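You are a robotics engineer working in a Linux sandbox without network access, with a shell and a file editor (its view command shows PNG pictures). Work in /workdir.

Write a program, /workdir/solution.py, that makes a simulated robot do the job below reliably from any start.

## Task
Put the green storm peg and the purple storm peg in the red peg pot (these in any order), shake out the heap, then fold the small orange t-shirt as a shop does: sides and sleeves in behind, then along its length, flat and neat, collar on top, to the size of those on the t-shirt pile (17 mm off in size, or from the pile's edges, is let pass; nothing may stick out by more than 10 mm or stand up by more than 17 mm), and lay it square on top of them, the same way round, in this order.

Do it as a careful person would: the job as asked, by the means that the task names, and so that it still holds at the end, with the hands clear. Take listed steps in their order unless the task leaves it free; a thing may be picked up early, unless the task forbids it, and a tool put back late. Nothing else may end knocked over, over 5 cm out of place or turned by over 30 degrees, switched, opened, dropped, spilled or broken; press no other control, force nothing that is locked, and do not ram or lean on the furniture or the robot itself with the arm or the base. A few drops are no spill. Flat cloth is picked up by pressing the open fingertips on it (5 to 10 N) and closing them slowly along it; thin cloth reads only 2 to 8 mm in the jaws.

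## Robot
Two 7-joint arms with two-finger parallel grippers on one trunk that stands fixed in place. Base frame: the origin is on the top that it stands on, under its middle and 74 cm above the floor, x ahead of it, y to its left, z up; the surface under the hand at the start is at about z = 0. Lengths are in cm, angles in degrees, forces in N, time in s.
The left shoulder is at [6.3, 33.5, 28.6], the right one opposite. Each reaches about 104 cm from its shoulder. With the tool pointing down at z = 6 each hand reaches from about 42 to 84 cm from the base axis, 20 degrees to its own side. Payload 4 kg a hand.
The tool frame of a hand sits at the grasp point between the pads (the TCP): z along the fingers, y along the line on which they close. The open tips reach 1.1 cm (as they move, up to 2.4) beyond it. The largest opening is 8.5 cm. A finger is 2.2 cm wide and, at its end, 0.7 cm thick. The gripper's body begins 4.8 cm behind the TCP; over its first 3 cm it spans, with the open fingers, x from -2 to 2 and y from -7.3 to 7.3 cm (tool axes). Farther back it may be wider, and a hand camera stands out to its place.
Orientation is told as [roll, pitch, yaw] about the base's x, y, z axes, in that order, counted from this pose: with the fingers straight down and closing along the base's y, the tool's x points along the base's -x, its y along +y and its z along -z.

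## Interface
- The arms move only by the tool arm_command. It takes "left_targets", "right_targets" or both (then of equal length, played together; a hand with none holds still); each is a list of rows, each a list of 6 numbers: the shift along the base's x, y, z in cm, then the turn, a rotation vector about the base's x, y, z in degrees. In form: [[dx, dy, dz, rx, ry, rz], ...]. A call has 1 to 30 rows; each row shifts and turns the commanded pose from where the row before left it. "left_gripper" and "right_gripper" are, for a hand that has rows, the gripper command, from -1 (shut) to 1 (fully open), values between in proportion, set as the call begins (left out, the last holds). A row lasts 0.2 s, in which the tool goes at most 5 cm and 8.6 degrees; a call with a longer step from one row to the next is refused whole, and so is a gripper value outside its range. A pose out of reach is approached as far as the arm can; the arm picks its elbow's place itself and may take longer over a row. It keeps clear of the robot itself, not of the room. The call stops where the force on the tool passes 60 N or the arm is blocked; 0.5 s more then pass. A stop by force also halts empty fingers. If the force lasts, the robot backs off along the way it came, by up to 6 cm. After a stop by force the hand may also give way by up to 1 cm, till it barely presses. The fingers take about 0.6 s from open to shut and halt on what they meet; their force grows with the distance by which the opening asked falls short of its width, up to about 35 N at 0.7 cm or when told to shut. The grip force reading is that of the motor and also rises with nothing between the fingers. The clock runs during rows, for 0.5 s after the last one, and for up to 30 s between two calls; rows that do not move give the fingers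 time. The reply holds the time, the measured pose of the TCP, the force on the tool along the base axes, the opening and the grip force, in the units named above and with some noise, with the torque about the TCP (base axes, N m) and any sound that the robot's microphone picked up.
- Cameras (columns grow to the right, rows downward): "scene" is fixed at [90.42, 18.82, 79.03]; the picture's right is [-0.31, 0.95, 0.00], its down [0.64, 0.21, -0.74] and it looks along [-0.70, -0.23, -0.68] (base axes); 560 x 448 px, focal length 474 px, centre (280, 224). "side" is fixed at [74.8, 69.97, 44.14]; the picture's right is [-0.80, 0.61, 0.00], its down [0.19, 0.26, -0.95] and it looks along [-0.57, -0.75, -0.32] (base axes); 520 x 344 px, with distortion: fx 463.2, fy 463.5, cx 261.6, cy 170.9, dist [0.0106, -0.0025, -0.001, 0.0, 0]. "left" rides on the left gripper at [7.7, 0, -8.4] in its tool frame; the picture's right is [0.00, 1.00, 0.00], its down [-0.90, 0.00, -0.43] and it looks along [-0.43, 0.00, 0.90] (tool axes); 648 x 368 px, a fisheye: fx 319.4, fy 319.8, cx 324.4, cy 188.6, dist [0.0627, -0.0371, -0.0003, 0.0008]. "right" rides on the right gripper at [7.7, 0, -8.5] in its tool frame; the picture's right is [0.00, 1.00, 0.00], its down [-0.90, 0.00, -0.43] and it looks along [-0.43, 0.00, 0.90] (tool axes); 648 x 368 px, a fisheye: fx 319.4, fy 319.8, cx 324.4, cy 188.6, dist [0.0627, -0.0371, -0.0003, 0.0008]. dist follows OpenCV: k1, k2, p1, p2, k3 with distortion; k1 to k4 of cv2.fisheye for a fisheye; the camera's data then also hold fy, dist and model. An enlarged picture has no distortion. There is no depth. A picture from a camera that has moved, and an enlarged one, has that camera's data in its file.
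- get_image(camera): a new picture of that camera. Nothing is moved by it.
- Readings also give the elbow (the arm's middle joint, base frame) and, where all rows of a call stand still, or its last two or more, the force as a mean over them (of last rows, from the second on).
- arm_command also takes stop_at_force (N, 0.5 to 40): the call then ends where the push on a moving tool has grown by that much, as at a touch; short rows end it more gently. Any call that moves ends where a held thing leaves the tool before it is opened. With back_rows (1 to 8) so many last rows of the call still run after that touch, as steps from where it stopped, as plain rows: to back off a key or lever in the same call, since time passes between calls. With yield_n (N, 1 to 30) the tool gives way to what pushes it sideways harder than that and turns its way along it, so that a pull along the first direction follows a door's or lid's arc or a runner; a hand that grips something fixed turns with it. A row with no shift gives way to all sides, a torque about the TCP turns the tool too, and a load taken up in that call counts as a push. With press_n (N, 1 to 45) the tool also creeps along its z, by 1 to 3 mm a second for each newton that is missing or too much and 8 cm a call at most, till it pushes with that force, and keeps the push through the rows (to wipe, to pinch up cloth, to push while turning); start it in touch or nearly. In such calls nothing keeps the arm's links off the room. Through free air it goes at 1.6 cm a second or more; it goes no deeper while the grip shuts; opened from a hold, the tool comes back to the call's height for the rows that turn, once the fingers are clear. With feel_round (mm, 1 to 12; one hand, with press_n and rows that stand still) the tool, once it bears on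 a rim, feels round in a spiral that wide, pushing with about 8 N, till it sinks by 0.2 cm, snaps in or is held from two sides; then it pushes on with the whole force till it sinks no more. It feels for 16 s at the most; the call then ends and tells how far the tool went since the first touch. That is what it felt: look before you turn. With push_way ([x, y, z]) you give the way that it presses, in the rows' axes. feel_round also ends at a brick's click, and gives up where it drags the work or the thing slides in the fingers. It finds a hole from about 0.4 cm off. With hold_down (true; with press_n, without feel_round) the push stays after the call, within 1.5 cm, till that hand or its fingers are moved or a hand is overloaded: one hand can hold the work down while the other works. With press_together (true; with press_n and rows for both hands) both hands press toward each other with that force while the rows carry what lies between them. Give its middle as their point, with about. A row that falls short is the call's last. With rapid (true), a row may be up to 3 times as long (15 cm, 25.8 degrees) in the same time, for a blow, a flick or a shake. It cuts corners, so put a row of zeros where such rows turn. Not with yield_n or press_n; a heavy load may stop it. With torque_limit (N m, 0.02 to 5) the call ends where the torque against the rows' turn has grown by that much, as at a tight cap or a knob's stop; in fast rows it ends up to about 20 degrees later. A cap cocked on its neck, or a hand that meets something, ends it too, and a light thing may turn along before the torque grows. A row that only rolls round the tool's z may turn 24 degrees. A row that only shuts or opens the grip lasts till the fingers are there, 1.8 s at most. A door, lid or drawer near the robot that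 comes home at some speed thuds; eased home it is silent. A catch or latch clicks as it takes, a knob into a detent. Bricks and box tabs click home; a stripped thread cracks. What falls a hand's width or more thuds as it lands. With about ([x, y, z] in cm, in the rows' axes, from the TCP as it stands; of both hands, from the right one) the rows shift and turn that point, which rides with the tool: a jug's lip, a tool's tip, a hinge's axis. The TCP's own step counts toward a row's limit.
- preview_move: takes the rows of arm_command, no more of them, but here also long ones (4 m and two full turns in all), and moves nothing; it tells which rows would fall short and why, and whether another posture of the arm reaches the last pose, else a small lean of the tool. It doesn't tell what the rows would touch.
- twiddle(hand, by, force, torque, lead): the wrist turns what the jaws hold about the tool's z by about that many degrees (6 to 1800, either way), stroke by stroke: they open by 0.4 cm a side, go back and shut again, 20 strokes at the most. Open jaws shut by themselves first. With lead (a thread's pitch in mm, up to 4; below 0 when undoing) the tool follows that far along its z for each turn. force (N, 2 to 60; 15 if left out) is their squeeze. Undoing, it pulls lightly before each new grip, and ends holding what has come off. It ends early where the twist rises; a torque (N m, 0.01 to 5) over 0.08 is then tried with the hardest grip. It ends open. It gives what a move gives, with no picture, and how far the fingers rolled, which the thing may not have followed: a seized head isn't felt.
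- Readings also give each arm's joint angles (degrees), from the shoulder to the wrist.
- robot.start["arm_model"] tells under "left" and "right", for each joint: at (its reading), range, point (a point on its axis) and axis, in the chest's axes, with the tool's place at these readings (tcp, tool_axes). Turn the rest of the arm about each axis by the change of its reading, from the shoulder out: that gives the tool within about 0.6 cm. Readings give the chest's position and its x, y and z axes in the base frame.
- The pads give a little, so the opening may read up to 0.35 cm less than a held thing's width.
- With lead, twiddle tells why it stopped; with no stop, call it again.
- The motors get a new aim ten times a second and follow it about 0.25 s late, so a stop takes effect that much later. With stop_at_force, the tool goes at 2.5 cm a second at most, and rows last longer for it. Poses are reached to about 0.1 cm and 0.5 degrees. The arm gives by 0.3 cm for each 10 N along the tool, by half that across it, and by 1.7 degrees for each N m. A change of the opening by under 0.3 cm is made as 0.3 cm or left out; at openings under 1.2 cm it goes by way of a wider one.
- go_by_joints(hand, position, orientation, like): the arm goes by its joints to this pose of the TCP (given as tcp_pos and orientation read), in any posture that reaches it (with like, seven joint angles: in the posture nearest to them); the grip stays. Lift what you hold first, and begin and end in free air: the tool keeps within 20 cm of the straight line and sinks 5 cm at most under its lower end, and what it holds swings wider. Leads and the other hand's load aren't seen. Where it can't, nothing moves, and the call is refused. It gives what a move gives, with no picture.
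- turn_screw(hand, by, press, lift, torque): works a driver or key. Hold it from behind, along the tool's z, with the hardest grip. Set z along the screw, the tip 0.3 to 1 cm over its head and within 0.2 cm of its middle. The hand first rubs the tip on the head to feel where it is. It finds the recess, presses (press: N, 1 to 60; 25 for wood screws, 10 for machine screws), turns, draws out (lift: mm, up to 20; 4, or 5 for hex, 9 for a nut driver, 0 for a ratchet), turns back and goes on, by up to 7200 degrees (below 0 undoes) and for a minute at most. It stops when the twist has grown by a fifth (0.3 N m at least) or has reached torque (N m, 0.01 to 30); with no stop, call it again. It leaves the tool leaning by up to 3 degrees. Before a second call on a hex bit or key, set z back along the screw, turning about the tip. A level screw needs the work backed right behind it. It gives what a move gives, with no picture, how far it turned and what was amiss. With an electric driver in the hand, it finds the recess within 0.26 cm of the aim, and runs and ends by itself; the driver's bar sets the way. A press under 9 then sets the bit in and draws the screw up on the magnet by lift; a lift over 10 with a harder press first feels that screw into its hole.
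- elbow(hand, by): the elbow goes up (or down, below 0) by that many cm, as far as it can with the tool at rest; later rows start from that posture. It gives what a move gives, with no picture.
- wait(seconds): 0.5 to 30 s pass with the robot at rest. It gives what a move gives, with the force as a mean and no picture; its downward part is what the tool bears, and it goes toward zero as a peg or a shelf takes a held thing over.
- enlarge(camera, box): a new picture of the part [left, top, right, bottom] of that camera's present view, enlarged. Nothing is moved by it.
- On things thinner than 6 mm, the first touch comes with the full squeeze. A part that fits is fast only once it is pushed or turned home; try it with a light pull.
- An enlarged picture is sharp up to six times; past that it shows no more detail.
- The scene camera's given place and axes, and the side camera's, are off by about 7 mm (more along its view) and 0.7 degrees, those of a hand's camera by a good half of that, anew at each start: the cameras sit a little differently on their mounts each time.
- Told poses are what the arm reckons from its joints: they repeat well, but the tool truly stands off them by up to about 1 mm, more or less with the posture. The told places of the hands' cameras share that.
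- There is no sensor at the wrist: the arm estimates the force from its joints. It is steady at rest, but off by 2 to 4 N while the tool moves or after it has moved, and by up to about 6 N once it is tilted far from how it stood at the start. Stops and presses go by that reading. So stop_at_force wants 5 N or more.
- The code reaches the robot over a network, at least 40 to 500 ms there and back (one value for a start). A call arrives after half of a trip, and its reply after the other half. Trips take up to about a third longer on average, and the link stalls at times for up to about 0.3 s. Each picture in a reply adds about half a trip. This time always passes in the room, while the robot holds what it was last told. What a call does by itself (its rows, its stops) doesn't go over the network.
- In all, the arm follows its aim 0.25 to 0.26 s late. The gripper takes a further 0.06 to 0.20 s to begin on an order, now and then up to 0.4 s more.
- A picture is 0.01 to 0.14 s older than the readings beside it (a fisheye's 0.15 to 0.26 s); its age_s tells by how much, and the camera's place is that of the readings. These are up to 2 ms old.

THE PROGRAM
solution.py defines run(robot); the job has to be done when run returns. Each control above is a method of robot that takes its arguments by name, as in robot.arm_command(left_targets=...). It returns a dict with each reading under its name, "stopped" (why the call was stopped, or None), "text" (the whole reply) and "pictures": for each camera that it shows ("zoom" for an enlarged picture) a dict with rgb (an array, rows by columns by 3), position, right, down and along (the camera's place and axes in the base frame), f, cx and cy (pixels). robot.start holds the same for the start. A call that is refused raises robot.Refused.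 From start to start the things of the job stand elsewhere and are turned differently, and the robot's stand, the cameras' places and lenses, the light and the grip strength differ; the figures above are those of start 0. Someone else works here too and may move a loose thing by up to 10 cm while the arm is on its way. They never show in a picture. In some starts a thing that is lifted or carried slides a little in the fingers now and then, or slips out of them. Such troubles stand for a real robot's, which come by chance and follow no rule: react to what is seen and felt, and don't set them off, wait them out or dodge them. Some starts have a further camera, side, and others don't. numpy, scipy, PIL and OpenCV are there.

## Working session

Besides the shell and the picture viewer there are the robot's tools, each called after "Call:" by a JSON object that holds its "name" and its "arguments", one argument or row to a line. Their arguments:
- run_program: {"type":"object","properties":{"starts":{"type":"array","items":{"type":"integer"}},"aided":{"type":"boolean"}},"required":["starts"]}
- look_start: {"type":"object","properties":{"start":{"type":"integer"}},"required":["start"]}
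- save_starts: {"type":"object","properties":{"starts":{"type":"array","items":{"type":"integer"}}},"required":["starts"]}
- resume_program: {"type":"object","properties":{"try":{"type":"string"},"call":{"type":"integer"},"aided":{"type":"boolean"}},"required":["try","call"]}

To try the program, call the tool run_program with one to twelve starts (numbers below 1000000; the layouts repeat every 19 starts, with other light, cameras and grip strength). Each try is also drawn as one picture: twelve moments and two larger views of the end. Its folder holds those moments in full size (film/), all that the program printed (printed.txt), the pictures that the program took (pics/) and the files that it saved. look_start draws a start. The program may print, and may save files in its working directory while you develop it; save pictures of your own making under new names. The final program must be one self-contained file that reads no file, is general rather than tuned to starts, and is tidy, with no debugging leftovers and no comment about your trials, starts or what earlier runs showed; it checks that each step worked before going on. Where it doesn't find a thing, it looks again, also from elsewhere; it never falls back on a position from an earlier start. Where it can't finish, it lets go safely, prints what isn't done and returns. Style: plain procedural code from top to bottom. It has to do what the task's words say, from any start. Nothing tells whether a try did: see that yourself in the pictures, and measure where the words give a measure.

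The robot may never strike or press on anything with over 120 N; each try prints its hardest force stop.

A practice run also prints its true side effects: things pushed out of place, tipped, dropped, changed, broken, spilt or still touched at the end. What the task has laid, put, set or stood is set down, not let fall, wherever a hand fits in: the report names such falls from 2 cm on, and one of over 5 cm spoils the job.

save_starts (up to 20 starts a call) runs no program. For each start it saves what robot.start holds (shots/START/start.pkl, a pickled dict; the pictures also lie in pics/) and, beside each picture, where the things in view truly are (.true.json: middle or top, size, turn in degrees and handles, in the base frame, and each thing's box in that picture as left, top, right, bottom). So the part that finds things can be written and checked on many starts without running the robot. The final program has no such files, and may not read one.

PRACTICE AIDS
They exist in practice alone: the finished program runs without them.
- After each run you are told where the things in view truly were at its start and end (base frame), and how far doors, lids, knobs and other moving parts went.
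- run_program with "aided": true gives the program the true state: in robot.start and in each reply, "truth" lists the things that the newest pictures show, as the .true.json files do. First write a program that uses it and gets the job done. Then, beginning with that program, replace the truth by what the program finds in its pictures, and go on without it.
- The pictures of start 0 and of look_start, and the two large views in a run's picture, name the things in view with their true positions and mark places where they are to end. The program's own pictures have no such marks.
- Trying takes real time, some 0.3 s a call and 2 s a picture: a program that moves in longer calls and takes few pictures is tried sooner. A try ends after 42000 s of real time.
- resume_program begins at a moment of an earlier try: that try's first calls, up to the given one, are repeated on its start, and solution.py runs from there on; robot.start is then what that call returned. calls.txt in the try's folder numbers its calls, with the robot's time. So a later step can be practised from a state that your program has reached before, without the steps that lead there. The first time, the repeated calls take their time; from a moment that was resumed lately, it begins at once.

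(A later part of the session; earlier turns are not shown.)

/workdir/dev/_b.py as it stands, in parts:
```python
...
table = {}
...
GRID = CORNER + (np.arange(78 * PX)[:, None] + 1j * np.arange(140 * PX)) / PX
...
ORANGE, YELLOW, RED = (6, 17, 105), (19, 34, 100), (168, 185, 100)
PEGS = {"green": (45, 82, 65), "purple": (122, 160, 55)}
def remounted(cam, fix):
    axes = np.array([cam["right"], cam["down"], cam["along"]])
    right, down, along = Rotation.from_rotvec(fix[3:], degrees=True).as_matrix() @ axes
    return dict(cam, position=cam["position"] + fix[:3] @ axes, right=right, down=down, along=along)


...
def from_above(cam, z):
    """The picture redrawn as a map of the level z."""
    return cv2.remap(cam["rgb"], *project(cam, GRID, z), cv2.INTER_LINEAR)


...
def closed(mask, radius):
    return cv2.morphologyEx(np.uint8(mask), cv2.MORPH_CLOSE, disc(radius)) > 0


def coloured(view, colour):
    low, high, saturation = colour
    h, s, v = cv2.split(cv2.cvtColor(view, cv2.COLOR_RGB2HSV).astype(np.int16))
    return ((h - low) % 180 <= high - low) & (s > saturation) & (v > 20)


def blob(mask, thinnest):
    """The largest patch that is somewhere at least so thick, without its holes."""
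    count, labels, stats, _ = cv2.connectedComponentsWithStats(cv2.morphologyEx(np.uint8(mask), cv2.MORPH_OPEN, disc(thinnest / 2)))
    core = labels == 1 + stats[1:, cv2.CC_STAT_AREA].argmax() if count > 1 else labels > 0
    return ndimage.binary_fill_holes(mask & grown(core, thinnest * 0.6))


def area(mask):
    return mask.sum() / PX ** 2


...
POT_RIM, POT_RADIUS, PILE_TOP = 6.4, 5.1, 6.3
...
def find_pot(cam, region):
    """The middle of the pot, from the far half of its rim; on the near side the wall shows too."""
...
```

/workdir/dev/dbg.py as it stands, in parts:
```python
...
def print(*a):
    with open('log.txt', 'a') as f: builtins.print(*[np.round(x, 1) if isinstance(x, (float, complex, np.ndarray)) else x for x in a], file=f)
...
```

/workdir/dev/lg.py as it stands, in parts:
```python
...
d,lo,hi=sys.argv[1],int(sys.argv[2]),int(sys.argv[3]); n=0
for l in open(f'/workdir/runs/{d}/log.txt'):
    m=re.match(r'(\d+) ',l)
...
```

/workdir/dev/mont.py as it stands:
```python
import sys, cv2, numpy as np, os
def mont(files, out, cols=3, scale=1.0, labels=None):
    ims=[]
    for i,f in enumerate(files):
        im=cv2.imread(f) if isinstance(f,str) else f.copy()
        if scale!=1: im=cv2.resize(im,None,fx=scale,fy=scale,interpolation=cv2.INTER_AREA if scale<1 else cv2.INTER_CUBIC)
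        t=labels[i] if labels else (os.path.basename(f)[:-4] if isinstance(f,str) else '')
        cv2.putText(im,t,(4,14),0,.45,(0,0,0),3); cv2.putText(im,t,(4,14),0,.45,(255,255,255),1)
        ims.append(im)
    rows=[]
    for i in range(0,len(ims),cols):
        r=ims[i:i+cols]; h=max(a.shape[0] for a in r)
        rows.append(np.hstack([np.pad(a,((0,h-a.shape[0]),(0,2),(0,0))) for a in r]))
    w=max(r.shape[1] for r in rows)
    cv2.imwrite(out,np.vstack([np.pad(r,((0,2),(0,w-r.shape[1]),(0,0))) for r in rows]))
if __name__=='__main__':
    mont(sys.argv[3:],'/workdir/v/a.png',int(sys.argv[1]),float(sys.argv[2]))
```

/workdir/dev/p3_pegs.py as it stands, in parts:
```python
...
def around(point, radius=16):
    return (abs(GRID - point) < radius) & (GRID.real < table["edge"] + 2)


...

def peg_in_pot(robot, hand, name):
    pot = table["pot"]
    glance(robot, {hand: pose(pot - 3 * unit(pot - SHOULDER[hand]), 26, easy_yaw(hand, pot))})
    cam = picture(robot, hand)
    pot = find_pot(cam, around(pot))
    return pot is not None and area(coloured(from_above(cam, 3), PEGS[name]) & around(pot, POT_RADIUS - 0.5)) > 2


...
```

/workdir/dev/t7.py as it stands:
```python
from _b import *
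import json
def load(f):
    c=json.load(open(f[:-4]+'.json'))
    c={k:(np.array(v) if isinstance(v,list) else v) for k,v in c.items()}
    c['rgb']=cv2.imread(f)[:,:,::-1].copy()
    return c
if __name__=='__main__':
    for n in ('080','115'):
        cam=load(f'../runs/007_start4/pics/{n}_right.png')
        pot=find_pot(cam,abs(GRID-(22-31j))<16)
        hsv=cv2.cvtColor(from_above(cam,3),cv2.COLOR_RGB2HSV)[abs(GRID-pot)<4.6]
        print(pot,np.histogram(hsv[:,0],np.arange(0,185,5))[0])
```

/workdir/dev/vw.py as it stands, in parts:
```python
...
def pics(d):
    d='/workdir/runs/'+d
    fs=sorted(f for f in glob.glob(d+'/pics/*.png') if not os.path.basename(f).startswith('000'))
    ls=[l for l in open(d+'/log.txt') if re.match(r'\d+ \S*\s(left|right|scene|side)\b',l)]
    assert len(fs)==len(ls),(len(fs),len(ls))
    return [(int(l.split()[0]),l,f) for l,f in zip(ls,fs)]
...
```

View /workdir/v/a.png

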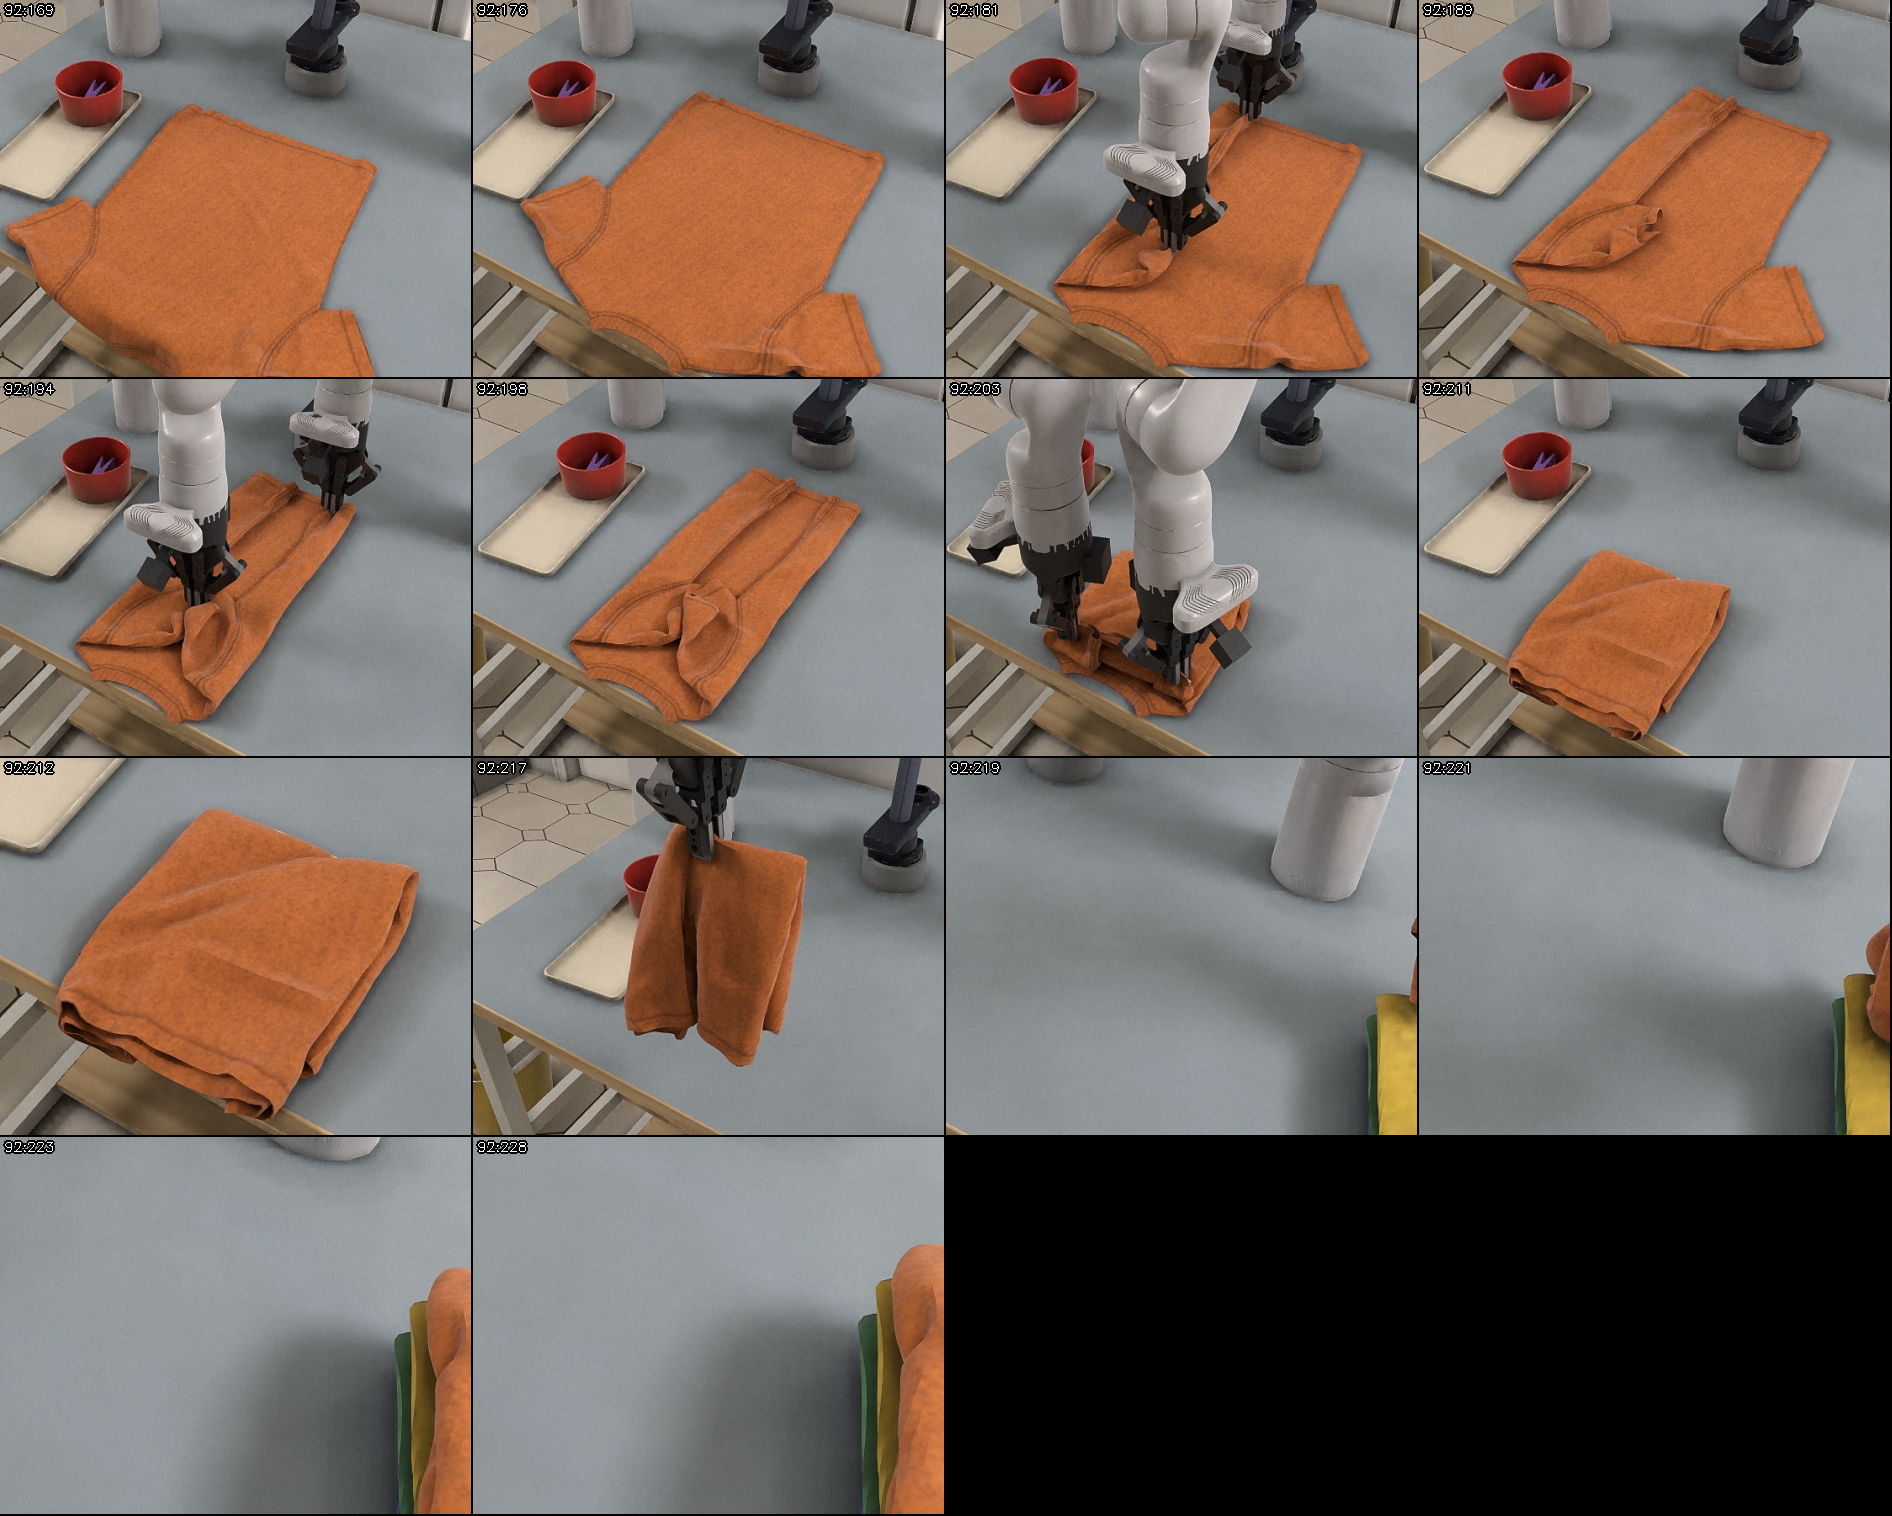

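```bash
cd /workdir/dev; cat p1_arms.py p2_see.py p3_pegs.py > _b.py; cat > t9.py <<'E'
from vw import *
import _b
d='010_start41'
st=[l for l in open(f'/workdir/runs/{d}/log.txt') if l.startswith('STATE')][0]
i=st.index("} {'left'")
T=eval(st[6:i+1]); M=eval(st[i+2:]); table.update(T); print(T['pot'],M)
ims=[]
for n,l,f in pics(d):
    if 'peg_in_pot' in l:
        cam=remounted(load(f),np.array(M['right'])); pot=T['pot']
        m=coloured(from_above(cam,POT_RIM),RED)&around(pot)
        b=blob(ndimage.binary_fill_holes(closed(m,1.5)),1.5)
        print(n,find_pot(cam,around(pot)),area(m),area(b),[area(coloured(from_above(cam,3),c)&around(pot,4.6)) for c in PEGS.values()])
        v=from_above(cam,POT_RIM)[...,::-1].copy(); w=v.copy(); w[m]=255
        r,c=np.unravel_index(abs(GRID-pot).argmin(),GRID.shape)
        ims+=[x[r-45:r+45,c-45:c+45].copy() for x in (v,w)]
mont(ims[:6],'/workdir/v/a.png',6,2.5,['']*6)
E
python3 t9.py; python3 -c "
import glob,cv2,json
f=sorted(glob.glob('/workdir/runs/010_start92/pics/*zoom*.png'))[-6];print(f,cv2.imread(f).shape,open(f[:-4]+'.json').read())"
```

```text
(26.172977910079315-25.232363316613796j) {'left': [0.255, -0.037, -0.277, -0.044, 0.112, 0.033], 'right': [0.063, 0.107, -0.657, 0.087, 0.05, 0.308]}
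34 None 70.36 84.64 [np.float64(7.36), np.float64(0.0)]
54 (26.55364496041078-25.12695023990878j) 68.36 83.92 [np.float64(0.0), np.float64(12.32)]
68 None 67.8 84.04 [np.float64(0.0), np.float64(12.28)]
82 None 68.12 84.84 [np.float64(0.0), np.float64(12.44)]
96 None 67.88 84.64 [np.float64(0.0), np.float64(12.48)]
111 None 68.76 85.28 [np.float64(0.0), np.float64(12.24)]
125 (26.390470537036514-25.160467315435387j) 66.28 82.96 [np.float64(0.0), np.float64(11.92)]
/workdir/runs/010_start92/pics/251_zoom.png (448, 560, 3) {"position": [89.12, 33.79, 65.58], "right": [-0.4947, 0.8691, 0.0], "down": [0.4901, 0.2789, -0.8259], "along": [-0.7177, -0.4085, -0.5639], "f": 1341.4, "cx": 389.9, "cy": -126.7, "age_s": 0.06}
```

View /workdir/v/a.png

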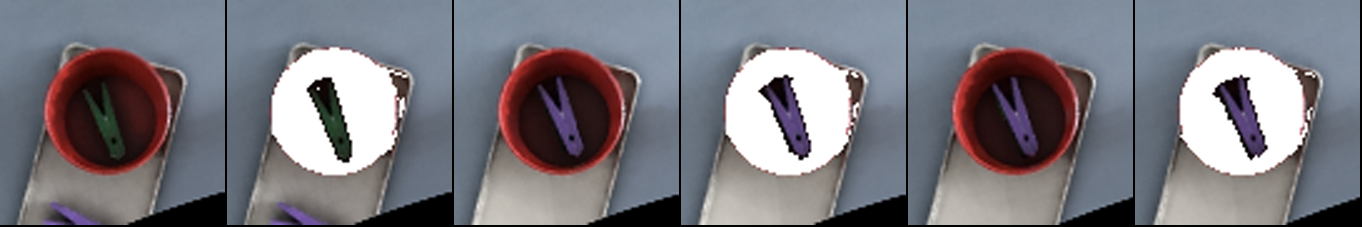

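```bash
cd /workdir/dev; for s in 123 115 62 30 92 103 112 21 50 71 83 41; do python3 - <<E
import numpy as np,re
L=open('/workdir/runs/010_start$s/log.txt').read()
st=[l for l in L.split('\n') if l.startswith('STATE')][0]
T=eval(st[6:st.index("} {'left'")+1]); print($s,{k:np.round(T[k],1).item() for k in ('edge','left','right','pot')},'room',round(T['left']-T['right'],1),re.findall(r'span ([\d.]+)',L),re.findall(r'\nneck \S+ (\S+ \S+)',L))
E
done; python3 vw.py 6 0.85 '010_start123:(shake_out/snap|spread/look/snap)' '010_start115:(shake_out/snap|spread/look/snap):100-200'
```

```text
123 {'edge': 53.1, 'left': 37.2, 'right': -20.8, 'pot': (25.5-26.3j)} room 58.0 ['49.3', '45.8', '46.4'] ['28.4 19.1', '-175.0 19.3', '63.5 18.2']
115 {'edge': 58.1, 'left': 34.8, 'right': -20.1, 'pot': (27.4-25.2j)} room 54.9 ['50.9', '51.9', '48.3'] ['-178.0 21.2', '-32.9 5.5', '-5.1 19.6', '5.4 22.0']
62 {'edge': 58.3, 'left': 32.1, 'right': -17.6, 'pot': (30-24j)} room 49.7 ['46.7', '46.7'] ['-180.0 20.4', '-41.1 6.0', '10.2 14.8']
30 {'edge': 57.9, 'left': 32.7, 'right': -18.4, 'pot': (26.9-24.9j)} room 51.1 ['48.1'] ['-38.9 5.9', '-6.0 12.3']
92 {'edge': 53.1, 'left': 40.3, 'right': -21.2, 'pot': (25.9-26.3j)} room 61.5 ['51.1', '51.9'] ['-38.5 6.5', '8.2 17.3', '46.1 3.8']
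103 {'edge': 53.3, 'left': 39.1, 'right': -20.0, 'pot': (23-25.8j)} room 59.1 ['52.6'] ['-36.2 9.4']
112 {'edge': 53.1, 'left': 36.6, 'right': -22.5, 'pot': (24.6-27.6j)} room 59.1 ['53.7'] ['-44.0 6.6', '2.4 6.0']
21 {'edge': 53.1, 'left': 36.5, 'right': -19.4, 'pot': (23.7-24.5j)} room 55.9 ['51.2'] ['-38.7 10.9']
50 {'edge': 57.9, 'left': 32.3, 'right': -28.2, 'pot': (30.3-33.7j)} room 60.5 ['53.7', '51.1'] ['-45.4 11.9', '0.2 9.2', '-0.1 8.4', '38.1 8.8']
71 {'edge': 53.1, 'left': 30.3, 'right': -26.8, 'pot': (27-33.8j)} room 57.1 ['52.6', '49.7'] ['-41.2 13.2', '-0.1 13.1', '-0.4 6.9', '41.5 5.2']
83 {'edge': 53.3, 'left': 40.0, 'right': -16.8, 'pot': (25.9-28.7j)} room 56.8 ['53.7', '51.7'] ['-35.5 7.6', '8.8 19.1', '25.6 5.0']
41 {'edge': 52.9, 'left': 37.7, 'right': -18.4, 'pot': (26.2-25.2j)} room 56.1 ['51.7', '53.1'] ['42.6 5.5', '44.5 10.3', '1.7 6.3', '1.1 7.4']
```

View /workdir/v/a.png

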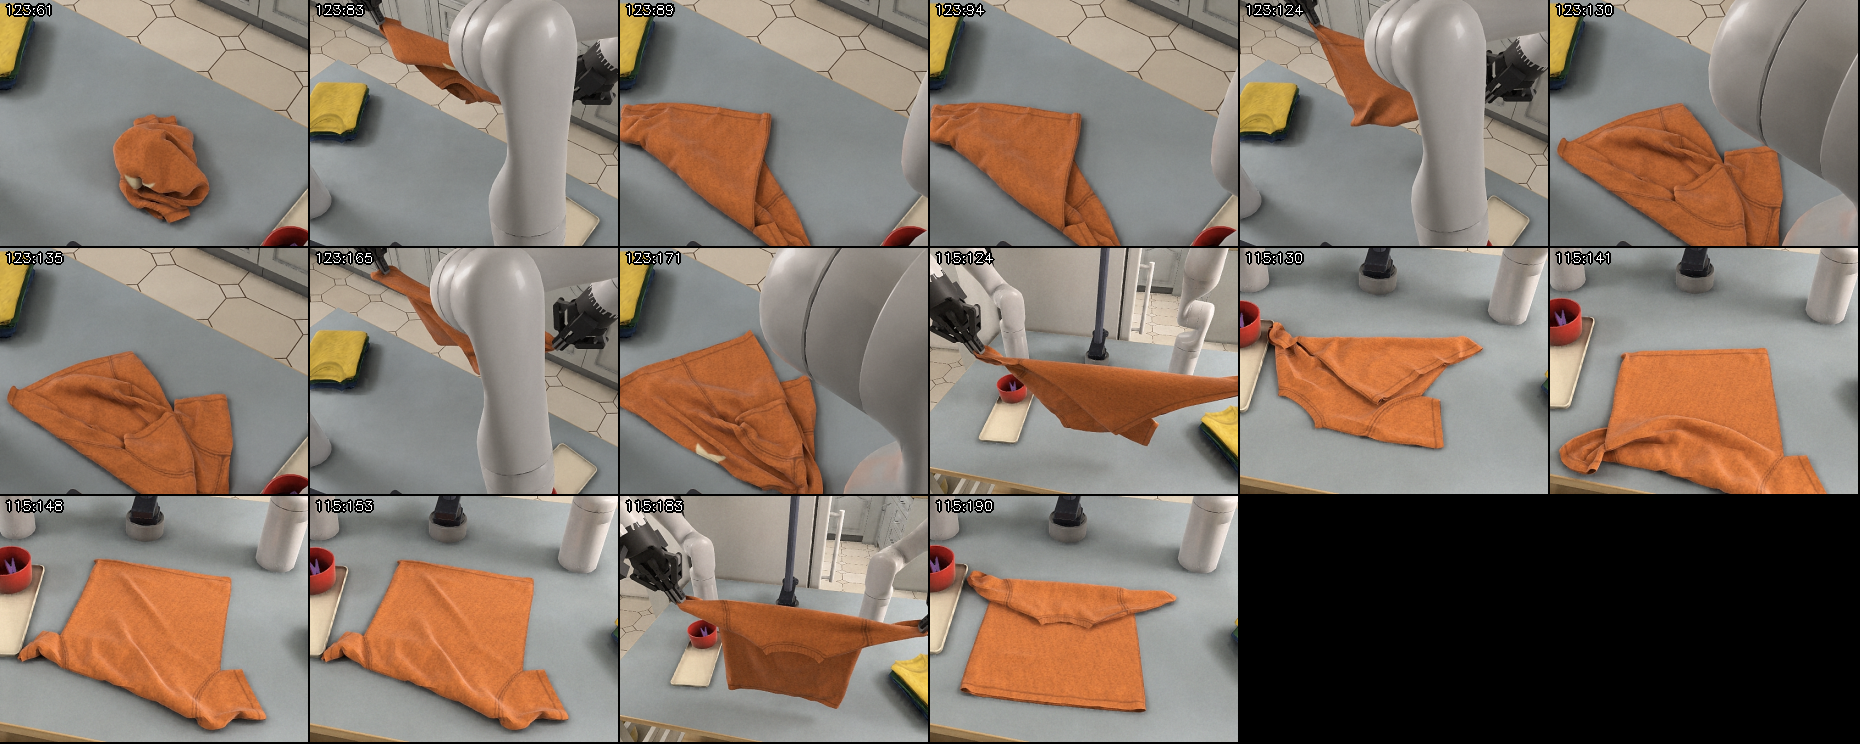

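```bash
cd /workdir/dev; cat > t10.py <<'E'
from vw import *
ims=[];lab=[]
for d,ns in (('010_start115',(82,83,89,130,148,183,190)),('010_start41',(265,283,319))):
    for n,l,f in pics(d):
        if n in ns and 'zoom' in f: ims.append(cv2.imread(f)); lab.append(f'{d[9:]}:{n}')
mont(ims,'/workdir/v/a.png',3,1,lab)
E
python3 t10.py; grep -E '^(58|60|7[0-9]|8[0-9]|9[0-9]|1[0-4][0-9]) .*picture' ../runs/010_start115/log.txt | sed 's/, /,/g' | cut -c1-200
```

```text
58 find_room/picture right own [[36.0,3.5,0.2],[36.6,-2.0,0.1],[26.6,-7.2,0.1],[44.3,2.4,0.1]] neck [34.1,-12.2,0.4] open 0.2 top 9.8 
60 spread/look/look/picture left own [[36.0,3.5,0.2],[36.6,-2.0,0.1],[26.6,-7.2,0.1],[44.3,2.4,0.1]] neck [34.1,-12.2,0.4] open 0.2 top 9.8 
77 spread/shake_out/picture right own [[44.0,30.8,0.3],[45.3,39.9,20.6],[39.9,38.9,21.3],[45.1,3.6,0.2]] neck [40.8,27.3,1.0] open 0.3 top 22.5 
88 spread/look/look/picture left own [[42.3,3.4,1.1],[27.5,27.9,0.2],[24.6,24.4,0.1],[24.7,-19.3,2.1]] neck [33.9,1.7,0.2] open 0.4 top 3.9 
93 spread/look/look/picture left own [[42.3,3.4,1.1],[27.5,27.9,0.2],[24.6,24.4,0.1],[24.7,-19.3,2.1]] neck [33.9,1.7,0.2] open 0.4 top 3.9 
102 spread/shake_out/picture right own [[40.3,34.0,0.2],[41.1,39.1,21.8],[35.9,18.6,0.1],[55.7,2.4,0.9]] neck [33.5,11.1,1.0] open 0.5 top 23.0 
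110 spread/shake_out/picture left own [[43.5,-7.3,0.1],[41.1,17.4,0.4],[38.1,8.6,1.4],[40.2,-24.9,22.2]] neck [33.7,-15.7,0.6] open 0.4 top 23.0 
118 spread/shake_out/picture right own [[41.5,32.8,0.2],[41.0,39.5,22.1],[33.0,17.0,3.1],[52.6,1.7,0.8]] neck [33.1,11.0,1.4] open 0.4 top 23.6 
129 spread/look/look/picture left own [[40.4,5.8,1.1],[20.2,26.6,0.5],[47.1,17.5,0.3],[23.3,-19.9,2.4]] neck [43.0,-8.2,0.2] open 0.6 top 3.6 
140 spread/look/look/picture left own [[30.2,-11.6,0.2],[22.1,19.2,0.4],[57.1,29.1,0.8],[53.6,-14.9,1.4]] neck [48.1,9.3,0.2] open 0.7 top 3.8 
147 spread/look/look/picture left own [[14.7,-10.0,0.3],[15.3,22.4,0.4],[50.4,26.6,1.2],[44.7,-16.9,0.1]] neck [43.1,7.1,0.3] open 0.8 top 3.0 
```

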